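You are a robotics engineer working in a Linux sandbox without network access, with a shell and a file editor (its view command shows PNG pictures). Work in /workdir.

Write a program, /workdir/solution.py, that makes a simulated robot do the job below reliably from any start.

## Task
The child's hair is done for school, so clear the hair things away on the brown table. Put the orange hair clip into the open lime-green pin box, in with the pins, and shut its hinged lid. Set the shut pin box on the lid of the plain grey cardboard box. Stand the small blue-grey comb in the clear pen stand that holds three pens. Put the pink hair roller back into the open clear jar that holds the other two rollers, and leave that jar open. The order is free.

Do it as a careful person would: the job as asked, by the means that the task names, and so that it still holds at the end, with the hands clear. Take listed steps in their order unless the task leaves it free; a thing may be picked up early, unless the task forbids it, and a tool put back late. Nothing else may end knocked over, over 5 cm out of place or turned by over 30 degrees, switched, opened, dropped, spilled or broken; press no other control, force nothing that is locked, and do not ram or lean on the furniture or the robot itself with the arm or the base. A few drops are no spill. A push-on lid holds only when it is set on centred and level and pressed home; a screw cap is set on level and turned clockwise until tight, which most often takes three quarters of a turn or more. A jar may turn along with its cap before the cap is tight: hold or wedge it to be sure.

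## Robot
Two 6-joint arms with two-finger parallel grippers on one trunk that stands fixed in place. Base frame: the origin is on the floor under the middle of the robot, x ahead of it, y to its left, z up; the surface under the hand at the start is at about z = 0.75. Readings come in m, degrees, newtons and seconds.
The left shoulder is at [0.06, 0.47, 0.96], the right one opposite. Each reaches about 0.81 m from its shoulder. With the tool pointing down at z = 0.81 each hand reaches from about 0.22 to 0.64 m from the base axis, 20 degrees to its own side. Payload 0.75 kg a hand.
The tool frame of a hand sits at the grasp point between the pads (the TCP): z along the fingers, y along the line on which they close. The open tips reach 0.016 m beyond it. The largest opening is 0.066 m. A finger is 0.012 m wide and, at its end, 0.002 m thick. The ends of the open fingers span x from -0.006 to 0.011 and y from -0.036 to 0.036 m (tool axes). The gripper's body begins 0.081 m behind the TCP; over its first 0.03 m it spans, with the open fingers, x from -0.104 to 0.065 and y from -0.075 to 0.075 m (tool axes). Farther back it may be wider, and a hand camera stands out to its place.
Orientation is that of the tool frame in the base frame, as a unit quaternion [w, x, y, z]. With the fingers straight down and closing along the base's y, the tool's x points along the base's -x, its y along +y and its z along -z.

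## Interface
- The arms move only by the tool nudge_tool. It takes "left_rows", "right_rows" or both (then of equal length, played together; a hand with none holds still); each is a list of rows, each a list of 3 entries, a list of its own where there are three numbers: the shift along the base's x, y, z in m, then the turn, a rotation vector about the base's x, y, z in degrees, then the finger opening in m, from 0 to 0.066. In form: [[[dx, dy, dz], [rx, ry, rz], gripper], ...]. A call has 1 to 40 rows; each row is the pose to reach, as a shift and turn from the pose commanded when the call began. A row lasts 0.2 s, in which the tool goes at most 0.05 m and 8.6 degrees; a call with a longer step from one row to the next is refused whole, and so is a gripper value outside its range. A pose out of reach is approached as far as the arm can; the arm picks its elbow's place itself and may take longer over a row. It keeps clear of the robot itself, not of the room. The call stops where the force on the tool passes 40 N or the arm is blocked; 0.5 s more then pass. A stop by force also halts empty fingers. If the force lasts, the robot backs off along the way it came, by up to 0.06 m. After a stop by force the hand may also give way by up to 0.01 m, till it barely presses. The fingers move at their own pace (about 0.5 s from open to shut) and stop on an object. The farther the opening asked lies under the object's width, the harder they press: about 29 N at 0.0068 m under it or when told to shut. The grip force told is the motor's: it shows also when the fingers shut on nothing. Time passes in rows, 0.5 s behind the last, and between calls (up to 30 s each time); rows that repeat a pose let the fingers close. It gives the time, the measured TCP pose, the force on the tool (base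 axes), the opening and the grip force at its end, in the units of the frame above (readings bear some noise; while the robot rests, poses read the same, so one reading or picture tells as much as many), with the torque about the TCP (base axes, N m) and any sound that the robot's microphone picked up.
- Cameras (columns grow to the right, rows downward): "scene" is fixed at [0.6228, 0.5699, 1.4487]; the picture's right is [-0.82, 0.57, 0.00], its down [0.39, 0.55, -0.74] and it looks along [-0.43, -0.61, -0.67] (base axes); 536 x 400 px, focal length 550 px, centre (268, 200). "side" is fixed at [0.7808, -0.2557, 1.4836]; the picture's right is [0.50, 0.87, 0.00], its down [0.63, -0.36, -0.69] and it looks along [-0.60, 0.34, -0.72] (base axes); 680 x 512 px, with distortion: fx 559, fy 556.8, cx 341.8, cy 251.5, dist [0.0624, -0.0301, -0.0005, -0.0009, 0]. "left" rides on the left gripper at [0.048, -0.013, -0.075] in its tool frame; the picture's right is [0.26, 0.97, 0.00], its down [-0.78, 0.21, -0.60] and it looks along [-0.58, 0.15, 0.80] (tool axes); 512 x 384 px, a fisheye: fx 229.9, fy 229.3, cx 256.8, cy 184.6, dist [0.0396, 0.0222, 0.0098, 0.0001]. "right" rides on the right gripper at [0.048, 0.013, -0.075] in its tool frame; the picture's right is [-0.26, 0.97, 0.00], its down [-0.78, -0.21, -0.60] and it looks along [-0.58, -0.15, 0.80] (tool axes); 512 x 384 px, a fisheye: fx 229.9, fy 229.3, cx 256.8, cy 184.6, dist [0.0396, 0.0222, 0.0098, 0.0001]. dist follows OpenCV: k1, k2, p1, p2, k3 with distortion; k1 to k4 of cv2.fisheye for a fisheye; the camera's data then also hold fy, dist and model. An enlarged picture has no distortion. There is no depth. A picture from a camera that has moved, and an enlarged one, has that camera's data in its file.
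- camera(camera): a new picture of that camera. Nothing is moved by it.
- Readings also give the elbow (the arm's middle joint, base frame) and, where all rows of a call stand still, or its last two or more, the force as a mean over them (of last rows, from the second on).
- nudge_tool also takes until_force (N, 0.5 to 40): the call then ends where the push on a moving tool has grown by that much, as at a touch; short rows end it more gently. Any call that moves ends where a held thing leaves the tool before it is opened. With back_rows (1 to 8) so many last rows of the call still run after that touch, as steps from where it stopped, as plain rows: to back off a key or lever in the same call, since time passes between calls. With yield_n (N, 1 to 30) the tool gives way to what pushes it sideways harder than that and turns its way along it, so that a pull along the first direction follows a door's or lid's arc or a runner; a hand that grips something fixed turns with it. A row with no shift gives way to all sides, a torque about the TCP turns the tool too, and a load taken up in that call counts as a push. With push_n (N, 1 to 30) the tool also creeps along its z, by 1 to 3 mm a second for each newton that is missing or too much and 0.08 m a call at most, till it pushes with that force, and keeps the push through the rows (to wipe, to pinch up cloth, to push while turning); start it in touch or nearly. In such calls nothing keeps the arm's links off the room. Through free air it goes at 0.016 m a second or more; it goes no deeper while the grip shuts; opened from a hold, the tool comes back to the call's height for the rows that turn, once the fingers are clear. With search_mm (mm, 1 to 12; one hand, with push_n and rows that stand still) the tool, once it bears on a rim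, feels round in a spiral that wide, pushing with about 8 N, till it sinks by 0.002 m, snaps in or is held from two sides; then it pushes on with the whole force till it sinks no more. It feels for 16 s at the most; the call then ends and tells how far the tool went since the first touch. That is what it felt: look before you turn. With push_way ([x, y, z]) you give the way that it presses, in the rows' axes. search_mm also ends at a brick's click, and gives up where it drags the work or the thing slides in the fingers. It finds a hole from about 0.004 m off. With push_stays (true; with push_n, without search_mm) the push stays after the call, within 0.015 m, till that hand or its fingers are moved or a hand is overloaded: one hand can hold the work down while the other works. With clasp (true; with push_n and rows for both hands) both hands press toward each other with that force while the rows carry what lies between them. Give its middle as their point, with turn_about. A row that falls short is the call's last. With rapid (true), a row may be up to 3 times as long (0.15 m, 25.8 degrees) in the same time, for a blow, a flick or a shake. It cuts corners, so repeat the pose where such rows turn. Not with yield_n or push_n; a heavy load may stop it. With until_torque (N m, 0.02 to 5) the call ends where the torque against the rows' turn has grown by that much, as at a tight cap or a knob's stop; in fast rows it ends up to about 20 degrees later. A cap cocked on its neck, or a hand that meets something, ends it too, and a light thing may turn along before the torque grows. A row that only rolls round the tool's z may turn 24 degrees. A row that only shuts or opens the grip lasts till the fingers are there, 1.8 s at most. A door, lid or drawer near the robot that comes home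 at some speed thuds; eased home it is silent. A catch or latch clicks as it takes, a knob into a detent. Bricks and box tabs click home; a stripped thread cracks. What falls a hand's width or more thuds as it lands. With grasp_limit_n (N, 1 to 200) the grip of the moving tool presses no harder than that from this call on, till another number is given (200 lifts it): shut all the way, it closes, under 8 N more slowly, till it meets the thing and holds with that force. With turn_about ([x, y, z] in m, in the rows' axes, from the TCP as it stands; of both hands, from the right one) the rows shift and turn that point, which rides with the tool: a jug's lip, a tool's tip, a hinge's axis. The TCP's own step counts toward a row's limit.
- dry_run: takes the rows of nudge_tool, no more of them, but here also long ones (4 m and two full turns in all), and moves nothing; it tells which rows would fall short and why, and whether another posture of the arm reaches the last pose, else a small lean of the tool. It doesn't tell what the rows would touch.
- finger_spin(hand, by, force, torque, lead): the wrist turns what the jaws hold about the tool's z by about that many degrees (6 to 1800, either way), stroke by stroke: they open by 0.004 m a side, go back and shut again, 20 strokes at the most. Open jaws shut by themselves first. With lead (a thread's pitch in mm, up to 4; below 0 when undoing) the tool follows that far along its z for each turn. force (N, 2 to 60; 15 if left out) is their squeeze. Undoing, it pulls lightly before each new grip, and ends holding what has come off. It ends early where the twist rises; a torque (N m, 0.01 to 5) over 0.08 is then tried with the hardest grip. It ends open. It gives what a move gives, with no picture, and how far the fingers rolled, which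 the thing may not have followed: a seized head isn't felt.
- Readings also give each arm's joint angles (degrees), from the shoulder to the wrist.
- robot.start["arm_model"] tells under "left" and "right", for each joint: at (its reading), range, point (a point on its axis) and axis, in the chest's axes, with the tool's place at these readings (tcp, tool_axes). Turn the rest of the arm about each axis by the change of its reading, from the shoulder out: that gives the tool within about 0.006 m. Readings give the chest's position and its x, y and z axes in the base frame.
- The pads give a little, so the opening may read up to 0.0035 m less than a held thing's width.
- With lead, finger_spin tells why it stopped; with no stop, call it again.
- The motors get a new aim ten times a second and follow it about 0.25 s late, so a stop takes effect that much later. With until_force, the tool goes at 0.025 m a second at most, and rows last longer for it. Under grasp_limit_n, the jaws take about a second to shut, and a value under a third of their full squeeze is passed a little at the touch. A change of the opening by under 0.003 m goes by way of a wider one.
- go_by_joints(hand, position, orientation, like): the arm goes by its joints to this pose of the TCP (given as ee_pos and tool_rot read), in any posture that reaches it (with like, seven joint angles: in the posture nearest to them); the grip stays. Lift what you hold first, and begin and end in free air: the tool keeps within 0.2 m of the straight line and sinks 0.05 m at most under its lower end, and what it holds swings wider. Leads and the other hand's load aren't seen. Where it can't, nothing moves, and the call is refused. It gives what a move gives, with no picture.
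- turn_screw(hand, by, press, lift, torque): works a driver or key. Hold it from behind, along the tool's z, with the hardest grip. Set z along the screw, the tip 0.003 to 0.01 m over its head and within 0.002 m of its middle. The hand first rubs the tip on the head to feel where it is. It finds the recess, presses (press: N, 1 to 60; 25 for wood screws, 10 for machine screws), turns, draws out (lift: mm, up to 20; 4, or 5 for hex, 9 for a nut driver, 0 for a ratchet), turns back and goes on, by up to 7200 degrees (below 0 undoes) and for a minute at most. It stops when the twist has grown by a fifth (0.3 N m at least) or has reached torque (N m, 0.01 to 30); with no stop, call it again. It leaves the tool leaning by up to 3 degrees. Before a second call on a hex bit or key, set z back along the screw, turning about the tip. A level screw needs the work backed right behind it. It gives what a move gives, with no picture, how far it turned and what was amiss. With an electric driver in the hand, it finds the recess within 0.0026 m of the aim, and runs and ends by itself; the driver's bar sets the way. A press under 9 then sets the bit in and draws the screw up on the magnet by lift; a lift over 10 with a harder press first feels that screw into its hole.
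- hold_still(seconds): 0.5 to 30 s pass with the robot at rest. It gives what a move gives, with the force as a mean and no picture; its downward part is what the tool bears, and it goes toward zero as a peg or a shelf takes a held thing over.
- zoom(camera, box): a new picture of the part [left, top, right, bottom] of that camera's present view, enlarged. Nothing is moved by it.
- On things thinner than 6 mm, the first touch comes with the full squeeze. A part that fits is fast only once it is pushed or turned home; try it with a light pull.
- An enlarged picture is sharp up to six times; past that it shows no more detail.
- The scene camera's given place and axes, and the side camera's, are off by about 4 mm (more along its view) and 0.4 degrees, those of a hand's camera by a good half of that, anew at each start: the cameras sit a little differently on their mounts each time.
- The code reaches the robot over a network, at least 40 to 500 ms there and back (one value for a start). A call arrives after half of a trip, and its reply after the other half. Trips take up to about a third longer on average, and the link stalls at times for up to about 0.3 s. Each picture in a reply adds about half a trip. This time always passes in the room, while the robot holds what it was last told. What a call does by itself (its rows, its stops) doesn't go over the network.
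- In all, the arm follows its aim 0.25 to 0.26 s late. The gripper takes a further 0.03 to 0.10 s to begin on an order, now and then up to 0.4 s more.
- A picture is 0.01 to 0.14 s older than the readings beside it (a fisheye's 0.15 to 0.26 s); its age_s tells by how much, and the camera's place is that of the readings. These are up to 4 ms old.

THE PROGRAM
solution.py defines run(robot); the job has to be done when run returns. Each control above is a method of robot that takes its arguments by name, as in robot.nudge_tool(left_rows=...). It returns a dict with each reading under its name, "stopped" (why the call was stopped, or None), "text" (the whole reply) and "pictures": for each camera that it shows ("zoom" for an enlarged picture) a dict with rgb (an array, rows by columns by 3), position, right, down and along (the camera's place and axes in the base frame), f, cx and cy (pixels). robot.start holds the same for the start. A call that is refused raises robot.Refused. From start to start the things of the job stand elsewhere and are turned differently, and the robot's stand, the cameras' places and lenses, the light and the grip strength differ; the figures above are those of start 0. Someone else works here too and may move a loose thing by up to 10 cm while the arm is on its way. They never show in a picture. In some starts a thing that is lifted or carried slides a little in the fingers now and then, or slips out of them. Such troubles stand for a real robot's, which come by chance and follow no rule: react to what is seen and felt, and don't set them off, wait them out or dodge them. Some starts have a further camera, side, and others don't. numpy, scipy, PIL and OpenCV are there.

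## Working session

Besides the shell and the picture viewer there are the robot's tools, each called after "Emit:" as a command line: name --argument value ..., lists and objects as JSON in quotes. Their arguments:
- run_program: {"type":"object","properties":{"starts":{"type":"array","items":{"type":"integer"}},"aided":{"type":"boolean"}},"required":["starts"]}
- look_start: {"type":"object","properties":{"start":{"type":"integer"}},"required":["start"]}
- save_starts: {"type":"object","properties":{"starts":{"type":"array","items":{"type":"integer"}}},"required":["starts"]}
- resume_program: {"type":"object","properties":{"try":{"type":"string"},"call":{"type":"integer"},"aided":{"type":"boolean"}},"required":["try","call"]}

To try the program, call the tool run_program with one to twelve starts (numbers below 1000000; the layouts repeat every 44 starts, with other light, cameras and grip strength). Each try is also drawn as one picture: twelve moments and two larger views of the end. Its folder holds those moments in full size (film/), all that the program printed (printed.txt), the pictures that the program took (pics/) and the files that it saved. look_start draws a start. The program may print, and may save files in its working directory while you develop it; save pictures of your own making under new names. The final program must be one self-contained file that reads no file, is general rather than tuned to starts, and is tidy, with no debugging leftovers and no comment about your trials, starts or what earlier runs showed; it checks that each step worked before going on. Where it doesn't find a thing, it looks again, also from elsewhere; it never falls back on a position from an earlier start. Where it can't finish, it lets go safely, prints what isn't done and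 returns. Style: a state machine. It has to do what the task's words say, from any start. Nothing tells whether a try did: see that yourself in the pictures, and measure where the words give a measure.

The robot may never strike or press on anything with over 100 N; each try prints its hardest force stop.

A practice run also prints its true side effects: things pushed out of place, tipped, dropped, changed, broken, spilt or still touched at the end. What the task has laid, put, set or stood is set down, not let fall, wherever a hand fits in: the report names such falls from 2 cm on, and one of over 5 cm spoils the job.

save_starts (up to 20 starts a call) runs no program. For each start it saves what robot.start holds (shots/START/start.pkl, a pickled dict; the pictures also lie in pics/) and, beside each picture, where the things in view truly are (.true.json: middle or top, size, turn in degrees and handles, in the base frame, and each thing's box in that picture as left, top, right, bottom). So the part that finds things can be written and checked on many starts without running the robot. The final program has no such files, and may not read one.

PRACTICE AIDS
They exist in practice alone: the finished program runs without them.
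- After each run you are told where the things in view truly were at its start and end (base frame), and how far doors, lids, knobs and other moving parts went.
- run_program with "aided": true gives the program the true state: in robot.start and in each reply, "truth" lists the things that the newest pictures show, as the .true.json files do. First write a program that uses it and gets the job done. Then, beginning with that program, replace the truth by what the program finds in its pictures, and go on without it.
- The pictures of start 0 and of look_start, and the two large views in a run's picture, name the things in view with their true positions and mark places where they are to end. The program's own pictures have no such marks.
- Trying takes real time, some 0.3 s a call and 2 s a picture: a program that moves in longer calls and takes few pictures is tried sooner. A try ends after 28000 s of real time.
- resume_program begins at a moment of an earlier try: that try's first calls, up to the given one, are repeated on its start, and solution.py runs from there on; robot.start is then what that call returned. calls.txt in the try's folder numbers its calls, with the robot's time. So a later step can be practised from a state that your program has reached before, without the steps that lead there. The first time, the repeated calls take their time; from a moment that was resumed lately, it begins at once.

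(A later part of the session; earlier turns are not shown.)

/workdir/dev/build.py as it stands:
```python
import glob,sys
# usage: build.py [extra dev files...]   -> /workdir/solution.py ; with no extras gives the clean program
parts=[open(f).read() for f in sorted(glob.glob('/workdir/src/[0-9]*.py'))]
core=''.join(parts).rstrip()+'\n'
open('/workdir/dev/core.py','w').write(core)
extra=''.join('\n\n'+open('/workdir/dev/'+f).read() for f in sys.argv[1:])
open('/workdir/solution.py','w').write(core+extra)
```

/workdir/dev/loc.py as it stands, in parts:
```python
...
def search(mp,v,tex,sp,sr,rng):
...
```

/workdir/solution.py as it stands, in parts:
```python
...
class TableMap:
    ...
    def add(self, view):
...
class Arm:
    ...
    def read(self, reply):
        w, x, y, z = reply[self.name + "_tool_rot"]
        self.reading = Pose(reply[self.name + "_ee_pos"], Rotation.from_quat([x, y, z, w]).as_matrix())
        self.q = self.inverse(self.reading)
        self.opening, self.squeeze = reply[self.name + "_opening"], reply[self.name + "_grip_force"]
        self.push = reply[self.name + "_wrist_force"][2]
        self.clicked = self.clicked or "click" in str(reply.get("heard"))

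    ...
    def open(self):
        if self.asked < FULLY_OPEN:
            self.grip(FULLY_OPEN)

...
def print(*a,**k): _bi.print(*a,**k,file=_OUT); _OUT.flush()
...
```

```bash
cd /workdir; cat src/20_view.py src/50_sight.py
```

```text
# ---------------------------------------------------------------- pictures

class View:
    """A picture with its lens and its camera's pose."""

    def __init__(self, picture):
        self.rgb = picture["rgb"]
        u, _, vt = np.linalg.svd(np.array([picture[k] for k in ("right", "down", "along")], float).T)
        self.pose = Pose(picture["position"], u @ vt)
        self.f = np.array([picture["f"], picture.get("fy", picture["f"])], float)
        self.c = np.array([picture["cx"], picture["cy"]], float) - 0.5
        self.lens = picture.get("model")
        self.k = np.array(picture.get("dist", ()), float)
        self.hidden = np.zeros(self.rgb.shape[:2], np.uint8)
        self.wood, self.cues = None, {}
        # For a hand's picture: the arm's joint positions, and whether the picture matched the table's map.
        self.q, self.located = None, False

    def at(self, pose):
        view = copy.copy(self)
        view.pose = pose
        return view

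    def pixels(self, X):
        """Pixels of points given in the camera's frame."""
        if self.lens == "fisheye":
            r = np.hypot(X[..., 0], X[..., 1]) + 1e-12
            t = np.minimum(np.arctan2(r, X[..., 2]), 1.6)
            u = X[..., :2] * (t * np.polyval(np.r_[self.k[::-1], 1], t * t) / r)[..., None]
        else:
            u = X[..., :2] / np.maximum(X[..., 2:], 1e-4)
            if self.lens:
                k1, k2, p1, p2, k3 = self.k
                x, y = np.clip(u[..., 0], -1.2, 1.2), np.clip(u[..., 1], -1.2, 1.2)
                r2 = x * x + y * y
                g = 1 + r2 * (k1 + r2 * (k2 + r2 * k3))
                u = np.stack([x * g + 2 * p1 * x * y + p2 * (r2 + 2 * x * x),
                              y * g + p1 * (r2 + 2 * y * y) + 2 * p2 * x * y], -1)
        return u * self.f + self.c

    def project(self, points):
        return self.pixels((points - self.pose.p) @ self.pose.R)

    def sample(self, image, points):
        """The image's values where a 2-d array of world points is seen, zero outside it."""
        px = np.clip(self.project(points), -1e4, 1e4).astype(np.float32)
        return cv2.remap(image, px[..., 0], px[..., 1], cv2.INTER_LINEAR)

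    def hide(self, points):
        """Marks the outline of these points as covered."""
        px = self.project(points[(points - self.pose.p) @ self.pose.R[:, 2] > 0.002])
        if len(px) > 2:
            cv2.fillConvexPoly(self.hidden, cv2.convexHull(np.int32(np.clip(px, -3000, 3000))), 1)
        self.cues.pop(View.shown, None)

    def find_wood(self):
        """The table's typical colour in this picture, against which all colours are judged."""
        spots = grid(np.arange(0.25, 0.7, 0.006), np.arange(-0.3, 0.4, 0.006), [TABLE]).reshape(75, -1, 3)
        colours = self.sample(blur(self.rgb, 1) * (1 - self.hidden[..., None]), spots).reshape(-1, 3)
        colours = np.float32(colours[colours.min(1) > 25])
        self.wood = np.float32([125, 97, 82])
        if len(colours) > 50:
            by_redness = colours[np.argsort(colours[:, 0] / colours[:, 1])]
            self.wood = np.median(by_redness[int(0.55 * len(colours)):int(0.85 * len(colours))], 0)

    def relative(self, smooth=0.6):
        """Red, green and blue, each relative to the table's."""
        if self.wood is None:
            self.find_wood()
        return (blur(self.rgb.astype(np.float32), smooth) + 1) / self.wood

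    def tones(self, smooth=0.6):
        """Log brightness, red over green and green over blue."""
        L = np.log(self.relative(smooth))
        return L.mean(-1), L[..., 0] - L[..., 1], L[..., 1] - L[..., 2]

    def shown(self):
        return 1 - cv2.dilate(self.hidden, np.ones((3, 3), np.uint8))

    def cue(self, function):
        """A function of the whole picture, worked out once."""
        if function not in self.cues:
            self.cues[function] = np.float32(function(self))
        return self.cues[function]

    def bare(self):
        """Pixels that look like the bare table."""
        light, rg, gb = self.tones()
        return (light > -0.55) & (light < 0.45) & (rg > -0.16) & (rg < 0.22) & (np.abs(gb) < 0.15) & (self.hidden == 0)


class TableMap:
    """A top view of the table's wood grain; matching a picture to it tells where its camera truly is."""

    ORIGIN = np.array([0.1, -0.55])
    SHAPE = (850, 1200)
    CELL = 0.001

    def __init__(self):
        self.total = np.zeros(self.SHAPE, np.float32)
        self.weight = np.zeros(self.SHAPE, np.float32)
        self.grain = np.zeros(self.SHAPE, np.float32)
        self.top = np.zeros(self.SHAPE, np.uint8)
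        self.random = np.random.default_rng(0)

    def _window(self, view):
        height = view.pose.p[2] - TABLE
        middle = view.pose.p[:2] + view.pose.R[:2, 2] * height
        reach = min(0.1 + 1.2 * height, 0.3 + 0.15 * height)
        low, high = (np.clip((middle + s * reach - self.ORIGIN) / self.CELL, lo, np.array(self.SHAPE) - 60 + lo)
                     .astype(int) // 2 * 2 for s, lo in ((-1, 0), (1, 60)))
        return slice(low[0], high[0]), slice(low[1], high[1])

    @staticmethod
    def _texture(view):
        bare = cv2.erode(view.bare().astype(np.uint8), np.ones((3, 3), np.uint8), borderValue=0)
        grey = np.log(view.rgb.astype(np.float32) @ np.float32([0.4, 0.45, 0.15]) + 5)
        return np.dstack([grey, bare.astype(np.float32)])

    def _cells(self, window):
        xs, ys = (self.ORIGIN[i] + self.CELL * np.arange(window[i].start, window[i].stop) for i in (0, 1))
        return grid(xs, ys, [TABLE]).reshape(len(xs), len(ys), 3)

    def _flatten(self, view, texture, window):
        """The picture's grain on the map's cells: band-passed, of even contrast, with its weight."""
        points = self._cells(window)
        grey, bare = view.sample(texture, points).transpose(2, 0, 1)
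        footprint = ((points - view.pose.p) ** 2).sum(-1) / (view.pose.p[2] - TABLE) / view.f[0]
        mask = ((bare > 0.99) & (footprint < 0.004)).astype(np.float32)
        wide = blur(mask, 5)
        grain = blur(grey * mask, 1) / (blur(mask, 1) + 1e-4) - blur(grey * mask, 5) / (wide + 1e-4)
        mask *= wide > 0.5
        contrast = np.sqrt(blur(grain * grain * mask, 7.5) / (blur(mask, 7.5) + 1e-4) + 0.008 ** 2)
        weight = (mask / (1 + (footprint / 0.0018) ** 2)).astype(np.float32)
        return (np.clip(grain / contrast, -3, 3) * mask).astype(np.float32), weight, points

    def add(self, view):
        grain, weight, points = self._flatten(view, self._texture(view), tuple(slice(0, n) for n in self.SHAPE))
        brown = view.sample(np.float32(view.bare() & (view.tones(1.5)[1] > -0.07)), points) > 0.9
        brown = cv2.morphologyEx(np.uint8(brown & (weight > 0)), cv2.MORPH_OPEN, np.ones((13, 13), np.uint8))
        _, labels, stats, _ = cv2.connectedComponentsWithStats(brown)
        if len(stats) < 2:
            return
        large = np.isin(labels, 1 + np.flatnonzero(stats[1:, 4] > 0.25 * stats[1:, 4].max()))
        top = cv2.fillConvexPoly(np.zeros(self.SHAPE, np.uint8), cv2.convexHull(cv2.findNonZero(np.uint8(large))), 1)
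        cv2.fillConvexPoly(self.top, cv2.convexHull(cv2.findNonZero(self.top | top)), 1)
        weight *= cv2.erode(top, np.ones((7, 7), np.uint8))
        self.total += grain * weight
        self.weight += weight
        self.grain = self.total / (self.weight + 0.1)

    def covers(self, spots, margin):
        """Which spots lie on the table's top, that far from its edge."""
        inside = cv2.distanceTransform(self.top, cv2.DIST_L2, 3) * self.CELL
        i, j = np.clip((spots - self.ORIGIN) / self.CELL, 0, np.array(self.SHAPE) - 1).astype(int).T
        return inside[i, j] > margin

    def _search(self, view, texture, spread):
        """The likeliest camera pose, from the match scores of many small patches."""
        window = self._window(view)
        grain, weight, points = (a[::2, ::2] for a in self._flatten(view, texture, window))
        half, far = 10, 28
        padded = np.pad(self.grain[::2, ::2], far + half)
        scores, centres = [], []
        for i in range(half, grain.shape[0] - half, half + 2):
            for j in range(half, grain.shape[1] - half, half + 2):
                patch = np.s_[i - half:i + half + 1, j - half:j + half + 1]
                if (weight[patch] > 0).mean() < 0.5:
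                    continue
                a, b, size = window[0].start // 2 + i, window[1].start // 2 + j, 2 * (far + half) + 1
                score = cv2.matchTemplate(padded[a:a + size, b:b + size], grain[patch] * weight[patch], cv2.TM_CCORR)
                score[[0, -1]] = score[:, [0, -1]] = 0
                scores.append(cv2.resize(score, None, fx=2, fy=2, interpolation=cv2.INTER_CUBIC))
                centres.append(points[i, j])
        if len(scores) < 8:
            return view.pose
        scores, centres = np.array(scores), np.float32(centres)
        rays = np.float32(centres - view.pose.p).T

        def rate(steps):
            d = np.float32(from_rotvec(steps[:, 3:])) @ rays
            eye = np.float32(view.pose.p + steps[:, :3])
            run = (TABLE - eye[:, 2:]) / np.minimum(d[:, 2], -1e-3)
            u, v = (np.clip((eye[:, k:k + 1] + d[:, k] * run - centres[:, k]) / self.CELL + 2 * far + 1,
                            0, 4 * far + 1).astype(np.int32) for k in (0, 1))
            return scores[np.arange(len(scores)), u, v].sum(1)

        tries = 6 if np.trace(spread[3:, 3:]) > (1.5 * RAD) ** 2 else 1
        steps = self.random.multivariate_normal(np.zeros(6), spread, (tries, 5000))
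        rating, steps = np.concatenate([rate(s) for s in steps]), steps.reshape(-1, 6)
        height = view.pose.p[2] - TABLE
        for keep, kids, scale in ((50 * tries, 20, 1), (25 * tries, 30, 0.7), (10 * tries, 50, 0.4), (10, 100, 0.2)):
            steps = steps[np.argsort(-rating)[:keep]]
            noise = self.random.normal(size=(keep, kids, 6)) * [0.002, 0.002, 0.003, 0.012, 0.012, 0.012] * scale
            noise[..., :2] += noise[..., [4, 3]] * [0.9 * height, -0.9 * height]
            noise[:, 0] = 0
            steps = steps[:, None] + noise
            rating = rate(steps.reshape(-1, 6)).reshape(keep, kids)
            steps, rating = steps[np.arange(keep), rating.argmax(1)], rating.max(1)
        return view.pose.nudged(steps[rating.argmax()])

    def _equations(self, grain, known, weight, points, eyes):
        """The normal equations for the moves of the cameras at these places that make two top views agree."""
        agree = blur(grain * known, 8) / np.sqrt(blur(grain * grain, 8) * blur(known * known, 8) + 1e-3)
        w = weight * cv2.erode(np.uint8(weight > 0), np.ones((3, 3), np.uint8)) * np.clip(agree, 0, 1) ** 2
        use = w > 0.01
        use[1::2] = False

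        def slopes(image):
            (gx, gy), columns = (g[use] / self.CELL for g in np.gradient(image)), []
            for sign, d in zip((1, -1), points[use] - np.array(eyes)[:, None]):
                g = sign * np.stack([gx, gy, -(gx * d[:, 0] + gy * d[:, 1]) / d[:, 2]], -1)
                columns += [g, np.cross(d, g)]
            return np.hstack(columns)

        A, B, w = slopes(known), slopes(grain), w[use][:, None] / 4 * (use.sum() >= 1000)
        H = (A * w).T @ B
        return (H + H.T) / 2, ((A + B) / 2 * w).T @ (grain - known)[use]

    def _align(self, view, texture):
        """Dense alignment; gives the pose, its covariance and how well the grain agrees."""
        window = self._window(view)
        known, trust = self.grain[window], self.weight[window] / (self.weight[window] + 0.3)
        for _ in range(6):
            grain, weight, points = self._flatten(view, texture, window)
            H, pull = self._equations(grain, known, weight * trust, points, [view.pose.p])
            if np.linalg.eigvalsh(H)[0] <= 0:
                return view.pose, None, 0.0
            step = np.linalg.solve(H, pull)
            view = view.at(view.pose.nudged(step))
            if norm(step[:3]) < 2e-4 and norm(step[3:]) < 1e-3:
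                break
        w = weight * (trust > 0.2)
        match = (grain * known * w).sum() / np.sqrt((grain * grain * w).sum() * (known * known * w).sum() + 1e-9)
        return view.pose, np.linalg.inv(H), match

    def adjust(self, views, expected, spread):
        """Moves all the cameras, from poses expected with this joint covariance, until their pictures agree."""
        x, y, width, height = cv2.boundingRect(self.top)
        window, textures = np.s_[y:y + height, x:x + width], [self._texture(view) for view in views]
        top, points = cv2.erode(self.top, np.ones((7, 7), np.uint8))[window], self._cells(window)
        for _ in range(8):
            layers = [self._flatten(view, texture, window)[:2] for view, texture in zip(views, textures)]
            H = np.linalg.inv(spread)
            pull = H @ np.concatenate([view.pose.step_to(pose) for view, pose in zip(views, expected)])
            for (i, (grain, weight)), (j, (known, trust)) in itertools.combinations(enumerate(layers), 2):
                both = np.r_[6 * i:6 * i + 6, 6 * j:6 * j + 6]
                part, tug = self._equations(grain, known, top * weight * trust / (weight + trust + 1e-6), points,
                                            [views[i].pose.p, views[j].pose.p])
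                H[np.ix_(both, both)] += part
                pull[both] += tug
            steps = np.linalg.solve(H, pull).reshape(-1, 6)
            for view, step in zip(views, steps):
                view.pose = view.pose.nudged(step)
            if np.abs(steps[:, :3]).max() < 0.0005:
                break

    def locate(self, view, spread):
        """The camera's true pose and its covariance, or None where the grain doesn't match."""
        texture = self._texture(view)
        best = (None, None, 0.45)
        for widen in (1.5, 2.5, 4):
            rough = self._search(view, texture, widen * (spread + pose_spread(0.001, 0.3)))
            found = self._align(view.at(rough), texture)
            if found[2] > best[2]:
                best = found
            if best[2] > 0.6:
                break
        return None if best[0] is None else best[:2]




# ---------------------------------------------------------------- finding things in pictures

Sighting = namedtuple("Sighting", "pose angle quality")


def on_table(shift, twist):
    """The ways, one a row, in which a standing thing's pose may be off."""
    return np.array([[shift, 0, 0, 0, 0, 0], [0, shift, 0, 0, 0, 0], [0, 0, 0, 0, 0, twist]])


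def pivoting(thing, pivot, shifts, turns):
    """The ways in which a thing may be off: shifted along the pivot's axes, or turned about them by some degrees."""
    spins = pivot.R.T * np.array(turns)[:, None] * RAD
    return np.vstack([np.c_[pivot.R.T * np.array(shifts)[:, None], 0 * spins],
                      np.c_[np.cross(spins, thing.p - pivot.p), spins]])


def edge_probes(view, shape, parts):
    """Points along the edges that the view shows: two corners each, the share between them, and a sign."""
    probes, first = [], 0
    signs = [1] * (len(parts) - len(shape.rims)) + [sign for _, sign in shape.rims]
    pixels = [np.float32(view.project(part)) for part in parts]
    rings = [cv2.convexHull(px, returnPoints=False).ravel() for px in pixels]
    for index, (part, px, ring, sign) in enumerate(zip(parts, pixels, rings, signs)):
        ends = np.roll(ring, -1)
        run = np.r_[0, np.cumsum(norm(px[ends] - px[ring]) + 1e-3)]
        count = max(int(norm(np.ptp(part, axis=0)) / 0.0013), 32)
        at = np.interp((np.arange(count) + 0.5) / count * run[-1], run, np.arange(len(run)))
        a, b, share = ring[at.astype(int)], ends[at.astype(int)], at % 1
        free, spots = np.ones(count, bool), px[a] + share[:, None] * (px[b] - px[a])
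        for other in (pixels[k][rings[k]] for k in range(len(parts)) if shape.lid and k != index):
            outward = unit(np.roll(other, -1, 0) - other)[:, ::-1] * [1, -1]
            free[1:] &= ((spots[1:, None] - other) * outward).sum(-1).max(1) > 1
        probes.append(np.c_[first + a, first + b, share, np.full(count, sign)][free])
        first += len(part)
    a, b, share, sign = np.vstack(probes).T
    return a.astype(int), b.astype(int), share[:, None], sign[:, None]


def edge_profiles(view, shape, parts, moved, reach, width):
    """How edge-like the picture is across each probe, and how far each of the moved models shifts the probe."""
    a, b, share, sign = edge_probes(view, shape, parts)
    corners = np.vstack(parts)
    along = unit(corners[b] - corners[a])
    points = corners[a] + share * (corners[b] - corners[a])
    px = view.project(points)
    tangent = unit(view.project(points + 1e-4 * along) - px)
    normal = tangent[:, ::-1] * [1, -1]
    scale = view.f[0] / np.median(norm(points - view.pose.p))
    span, sigma = int(2 * reach * scale) + 12, max(2 * width * scale, 1.2)
    across = px[:, None] + normal[:, None] * np.arange(-span, span + 1)[:, None] / 2
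    lines = [np.float32(np.clip(across + k * tangent[:, None], -1e4, 1e4)) for k in (-1.3, 0, 1.3)]
    values = np.mean([cv2.remap(view.cue(shape.cue), line, None, cv2.INTER_LINEAR) for line in lines], 0)
    shown = cv2.remap(view.cue(View.shown), lines[1], None, cv2.INTER_NEAREST)
    step = -np.gradient(gaussian_filter1d(values, sigma, axis=1), axis=1) * 2.5 * sigma * sign
    shown = minimum_filter1d(shown, 2 * int(sigma) + 3, axis=1)
    response = np.where(step > 0, 1, 0.3) * step / (np.abs(step) + 0.4) * shown
    shifts = ((view.project(moved[:, a] + share * (moved[:, b] - moved[:, a])) - px) * normal).sum(-1) * 2
    return response, shown[:, span], shifts, min(scale / 1500, 1)


def fit(views, shape, pose, modes, angle=0.0, sweep=0.0):
    """The pose near the given one, within about two of each mode, at which the model's edges meet the pictures'."""
    random = np.random.default_rng(0)
    count, at = len(modes) + 1, np.zeros(len(modes) + 1)

    def placed(x):
        return [pose.nudged(x[:-1] @ modes).apply(part) for part in shape.parts(angle + x[-1] * sweep)]

    quality, scale = 0.0, 1.0
    while True:
        parts = placed(at)
        moved = np.array([np.vstack(placed(at + 0.01 * e)) for e in np.eye(count)])
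        reach = 100 * scale * norm(norm(moved - np.vstack(parts)).T).max()
        looks = [edge_profiles(v, shape, parts, moved, 2.5 * reach, 0.15 * reach) for v in views]
        seen = max(sum(weight * shown.sum() for _, shown, _, weight in looks),
                   0.5 * sum(weight * len(shown) for _, shown, _, weight in looks))

        def rate(steps):
            total = 0
            for response, _, shifts, weight in looks:
                rows, columns = response.shape
                index = np.clip(100 * np.float32(steps) @ np.float32(shifts) + columns / 2, 0, columns - 1)
                total = total + weight * response[np.arange(rows), index.astype(np.int32)].sum(1)
            return total / seen - 0.002 * ((at + steps) ** 2).sum(1)

        steps = np.vstack([np.zeros(count), random.uniform(-2, 2, (250 * count, count)) * scale])
        for keep, spread in ((12, 0.3), (6, 0.12), (3, 0.05)):
            steps = steps[np.argsort(-rate(steps))[:keep]]
            noise = random.normal(size=(300, count)) * spread * scale
            steps = np.vstack([steps, np.repeat(steps, 300 // keep, 0) + noise])
        rating = rate(steps)
        at, quality = at + steps[np.argsort(-rating)[:8]].mean(0), rating.max()
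        if reach < 0.002:
            return Sighting(pose.nudged(at[:-1] @ modes), angle + at[-1] * sweep, quality)
        scale *= 0.3


def peaks(scores, count, apart):
    """Row and column of the highest scores that lie so many cells apart."""
    scores = scores.copy()
    for _ in range(count):
        i, j = np.unravel_index(scores.argmax(), scores.shape)
        cv2.circle(scores, (int(j), int(i)), apart, -1, -1)
        yield i, j


def candidates(views, shape, count, near, span, z=TABLE):
    """The likeliest standing poses of a thing, from matching its outlines to the pictures laid on their levels."""
    cell = 0.001 if shape.rims is RING else 0.002
    xs, ys = (np.arange(a, b, cell) for a, b in zip(near[:2] - span - 0.012, near[:2] + span + 0.012))
    loops = shape.rims + [(solid[:20] * [1, 1, 0] + level * UP, 1) for solid in shape.solids
                          for level in {0, round(solid[20:, 2].mean(), 3)}]
    layers = []
    for loop, _ in loops:
        points = grid(xs, ys, [z + loop[0, 2]]).reshape(len(xs), len(ys), 3)
        slopes, seen = 0, 0.5
        for view in views:
            shown = cv2.erode(view.sample(view.cue(View.shown), points), np.ones((5, 5)))
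            step = np.array(np.gradient(blur(view.sample(view.cue(shape.cue), points), 0.8))) * 3
            slopes, seen = slopes + shown * step / (np.hypot(*step) + 0.4), seen + shown
        layers.append(np.float32(slopes / np.sqrt(seen * np.maximum(seen, 0.5 + 0.6 * len(views)))))
    half = int(max(norm(loop[:, :2]).max() for loop, _ in loops) / cell) + 4
    yaws = np.arange(0, 2 * np.pi / max(shape.turns, 2), 7.5 * RAD) if shape.turns else [0.0]
    scores = np.zeros((len(yaws), len(xs), len(ys)), np.float32)
    for score, yaw in zip(scores, yaws):
        for layer, (loop, sign) in zip(layers, loops):
            corners = ((loop @ turn(2, yaw).T)[:, 1::-1] / cell + half) * 16
            inside = cv2.fillConvexPoly(np.zeros((2 * half + 1,) * 2, np.uint8), np.int32(corners), 255, cv2.LINE_8, 4)
            kernels = np.float32(np.gradient(blur(np.float32(inside), 0.8)))
            kernels *= sign / np.hypot(*kernels).sum() / len(loops)
            score += sum(cv2.filter2D(g, -1, k, borderType=cv2.BORDER_CONSTANT) for g, k in zip(layer, kernels))
    return [Sighting(standing(xs[i], ys[j], yaws[scores[:, i, j].argmax()], z), 0.0, float(scores[:, i, j].max()))
            for i, j in peaks(scores.max(0), count, max(int(0.012 / cell), half // 2))]


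def strength(views, cue, points):
    """How strongly the views that show each of a 2-d array of points agree on the cue there."""
    shown = np.array([view.sample(view.cue(View.shown), points) for view in views])
    values = np.array([view.sample(view.cue(cue), points) for view in views])
    return (np.clip(values, 0, 0.5) * shown).sum(0) / np.maximum(shown.sum(0), min(len(views), 2))


def find_pens(views, stand):
    """The pens in the stand, as pairs of ends in its frame: thin leaning lines that end in a cap of their colour."""
    cell, half = 0.0015, 50
    across, levels = cell * np.arange(-half, half + 1), np.linspace(0.03, 0.108, 14)
    steps = np.round(4.8 * turn(2, np.arange(8) * np.pi / 8)[:, :2, 0]).astype(int)
    votes = np.zeros((len(levels), len(across), len(across), len(PEN_COLOURS)), np.float32)
    for layer, level in zip(votes, levels):
        points, seen = stand.apply(grid(across, across, [level])).reshape(len(across), -1, 3), 0.2
        for view in views:
            light, rg, gb = (blur(view.sample(c, points), 0.8) for c in view.cue(View.tones))
            colour = np.dstack([light, 3 * rg, 3 * gb])
            ridge = np.sqrt(np.max([((colour - np.roll(colour, s, (0, 1))) * (colour - np.roll(colour, -s, (0, 1))))
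                                    .sum(-1).clip(0) for s in steps], 0))
            like = np.dstack([ridge / (ridge + 0.3) * (np.clip(likeness(rg, gb), 0, 1) if level > start else 1)
                              for likeness, start in PEN_COLOURS])
            weight = view.sample(view.cue(View.shown), points) * min(view.f[0] / norm(view.pose.p - stand.p) / 1000, 1)
            layer += weight[..., None] * np.log(0.1 + like)
            seen = seen + weight[..., None]
        layer[:] = blur(np.exp((layer - 0.4) / seen), 0.8) * (3 if level > 0.088 else 1)

    def crossing(level):
        return ends[:, :2] + (level - STAND_FLOOR) / (levels[-1] - STAND_FLOOR) * (ends[:, 2:] - ends[:, :2])

    ends, pens = grid(*[np.arange(-0.029, 0.03, 0.003)] * 2, *[np.arange(-0.06, 0.061, 0.002)] * 2), []
    ends = ends[np.abs(crossing(STAND_HEIGHT)).max(-1) < STAND_SIDE / 2 - 0.003]
    scores = sum(layer[tuple(np.int32(np.round(crossing(level) / cell + half)).T)]
                 for layer, level in zip(votes, levels))
    for score in scores.T:
        foot, top = (np.r_[crossing(z)[score > 0.97 * score.max()].mean(0), z] for z in (STAND_FLOOR, levels[-1]))
        pens.append((foot, foot + PEN_LENGTH * unit(top - foot)))
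    return pens
```

```bash
cd /workdir/dev; python3 build.py; cd ..; wc -l solution.py; awk 'length>120' solution.py; python3 - <<'E'
import ast,re,collections
src=open('/workdir/solution.py').read()
t=ast.parse(src)
words=collections.Counter(re.findall(r'[A-Za-z_]\w*',src))
defs=set()
for n in ast.walk(t):
    if isinstance(n,(ast.FunctionDef,ast.ClassDef)): defs.add(n.name)
    if isinstance(n,ast.Name) and isinstance(n.ctx,ast.Store): defs.add(n.id)
    if isinstance(n,ast.Attribute) and isinstance(n.ctx,ast.Store): defs.add(n.attr)
    if isinstance(n,(ast.Import,ast.ImportFrom)):
        for a in n.names: defs.add((a.asname or a.name).split('.')[0])
print('once:',sorted(d for d in defs if words[d]<2))
# unused locals / args
for f in ast.walk(t):
    if isinstance(f,ast.FunctionDef):
        loads={n.id for n in ast.walk(f) if isinstance(n,ast.Name) and isinstance(n.ctx,ast.Load)}
        st={n.id for n in ast.walk(f) if isinstance(n,ast.Name) and isinstance(n.ctx,ast.Store)}|{a.arg for a in f.args.args}
        u=st-loads-{'_','self'}
        if u: print(f.name,u)
print([l for l in src.splitlines() if re.search(r'open\(|pickle|truth|print\(|imwrite|import os|time\.',l)])
E
```

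```text
2200 solution.py
once: ['__getitem__', '__len__', '__matmul__']
candidates {'score'}
['    def open(self):', '        self.arm.open()', '                self.arm.open()', '        arm.open()', '            print(f"Trouble: {trouble}")', '            print(f"Not done: {words}")']
```

```bash
cd /workdir; python3 - <<'E'
import re
s=open('solution.py').read()
print(len(re.findall(r'\n{4,}',s)), [l for l in s.splitlines() if l!=l.rstrip()][:3])
E
cp solution.py clean_064.py; md5sum solution.py
```

```text
0 []
c09c78454f8cb0177b5225e2e1338693  solution.py
```

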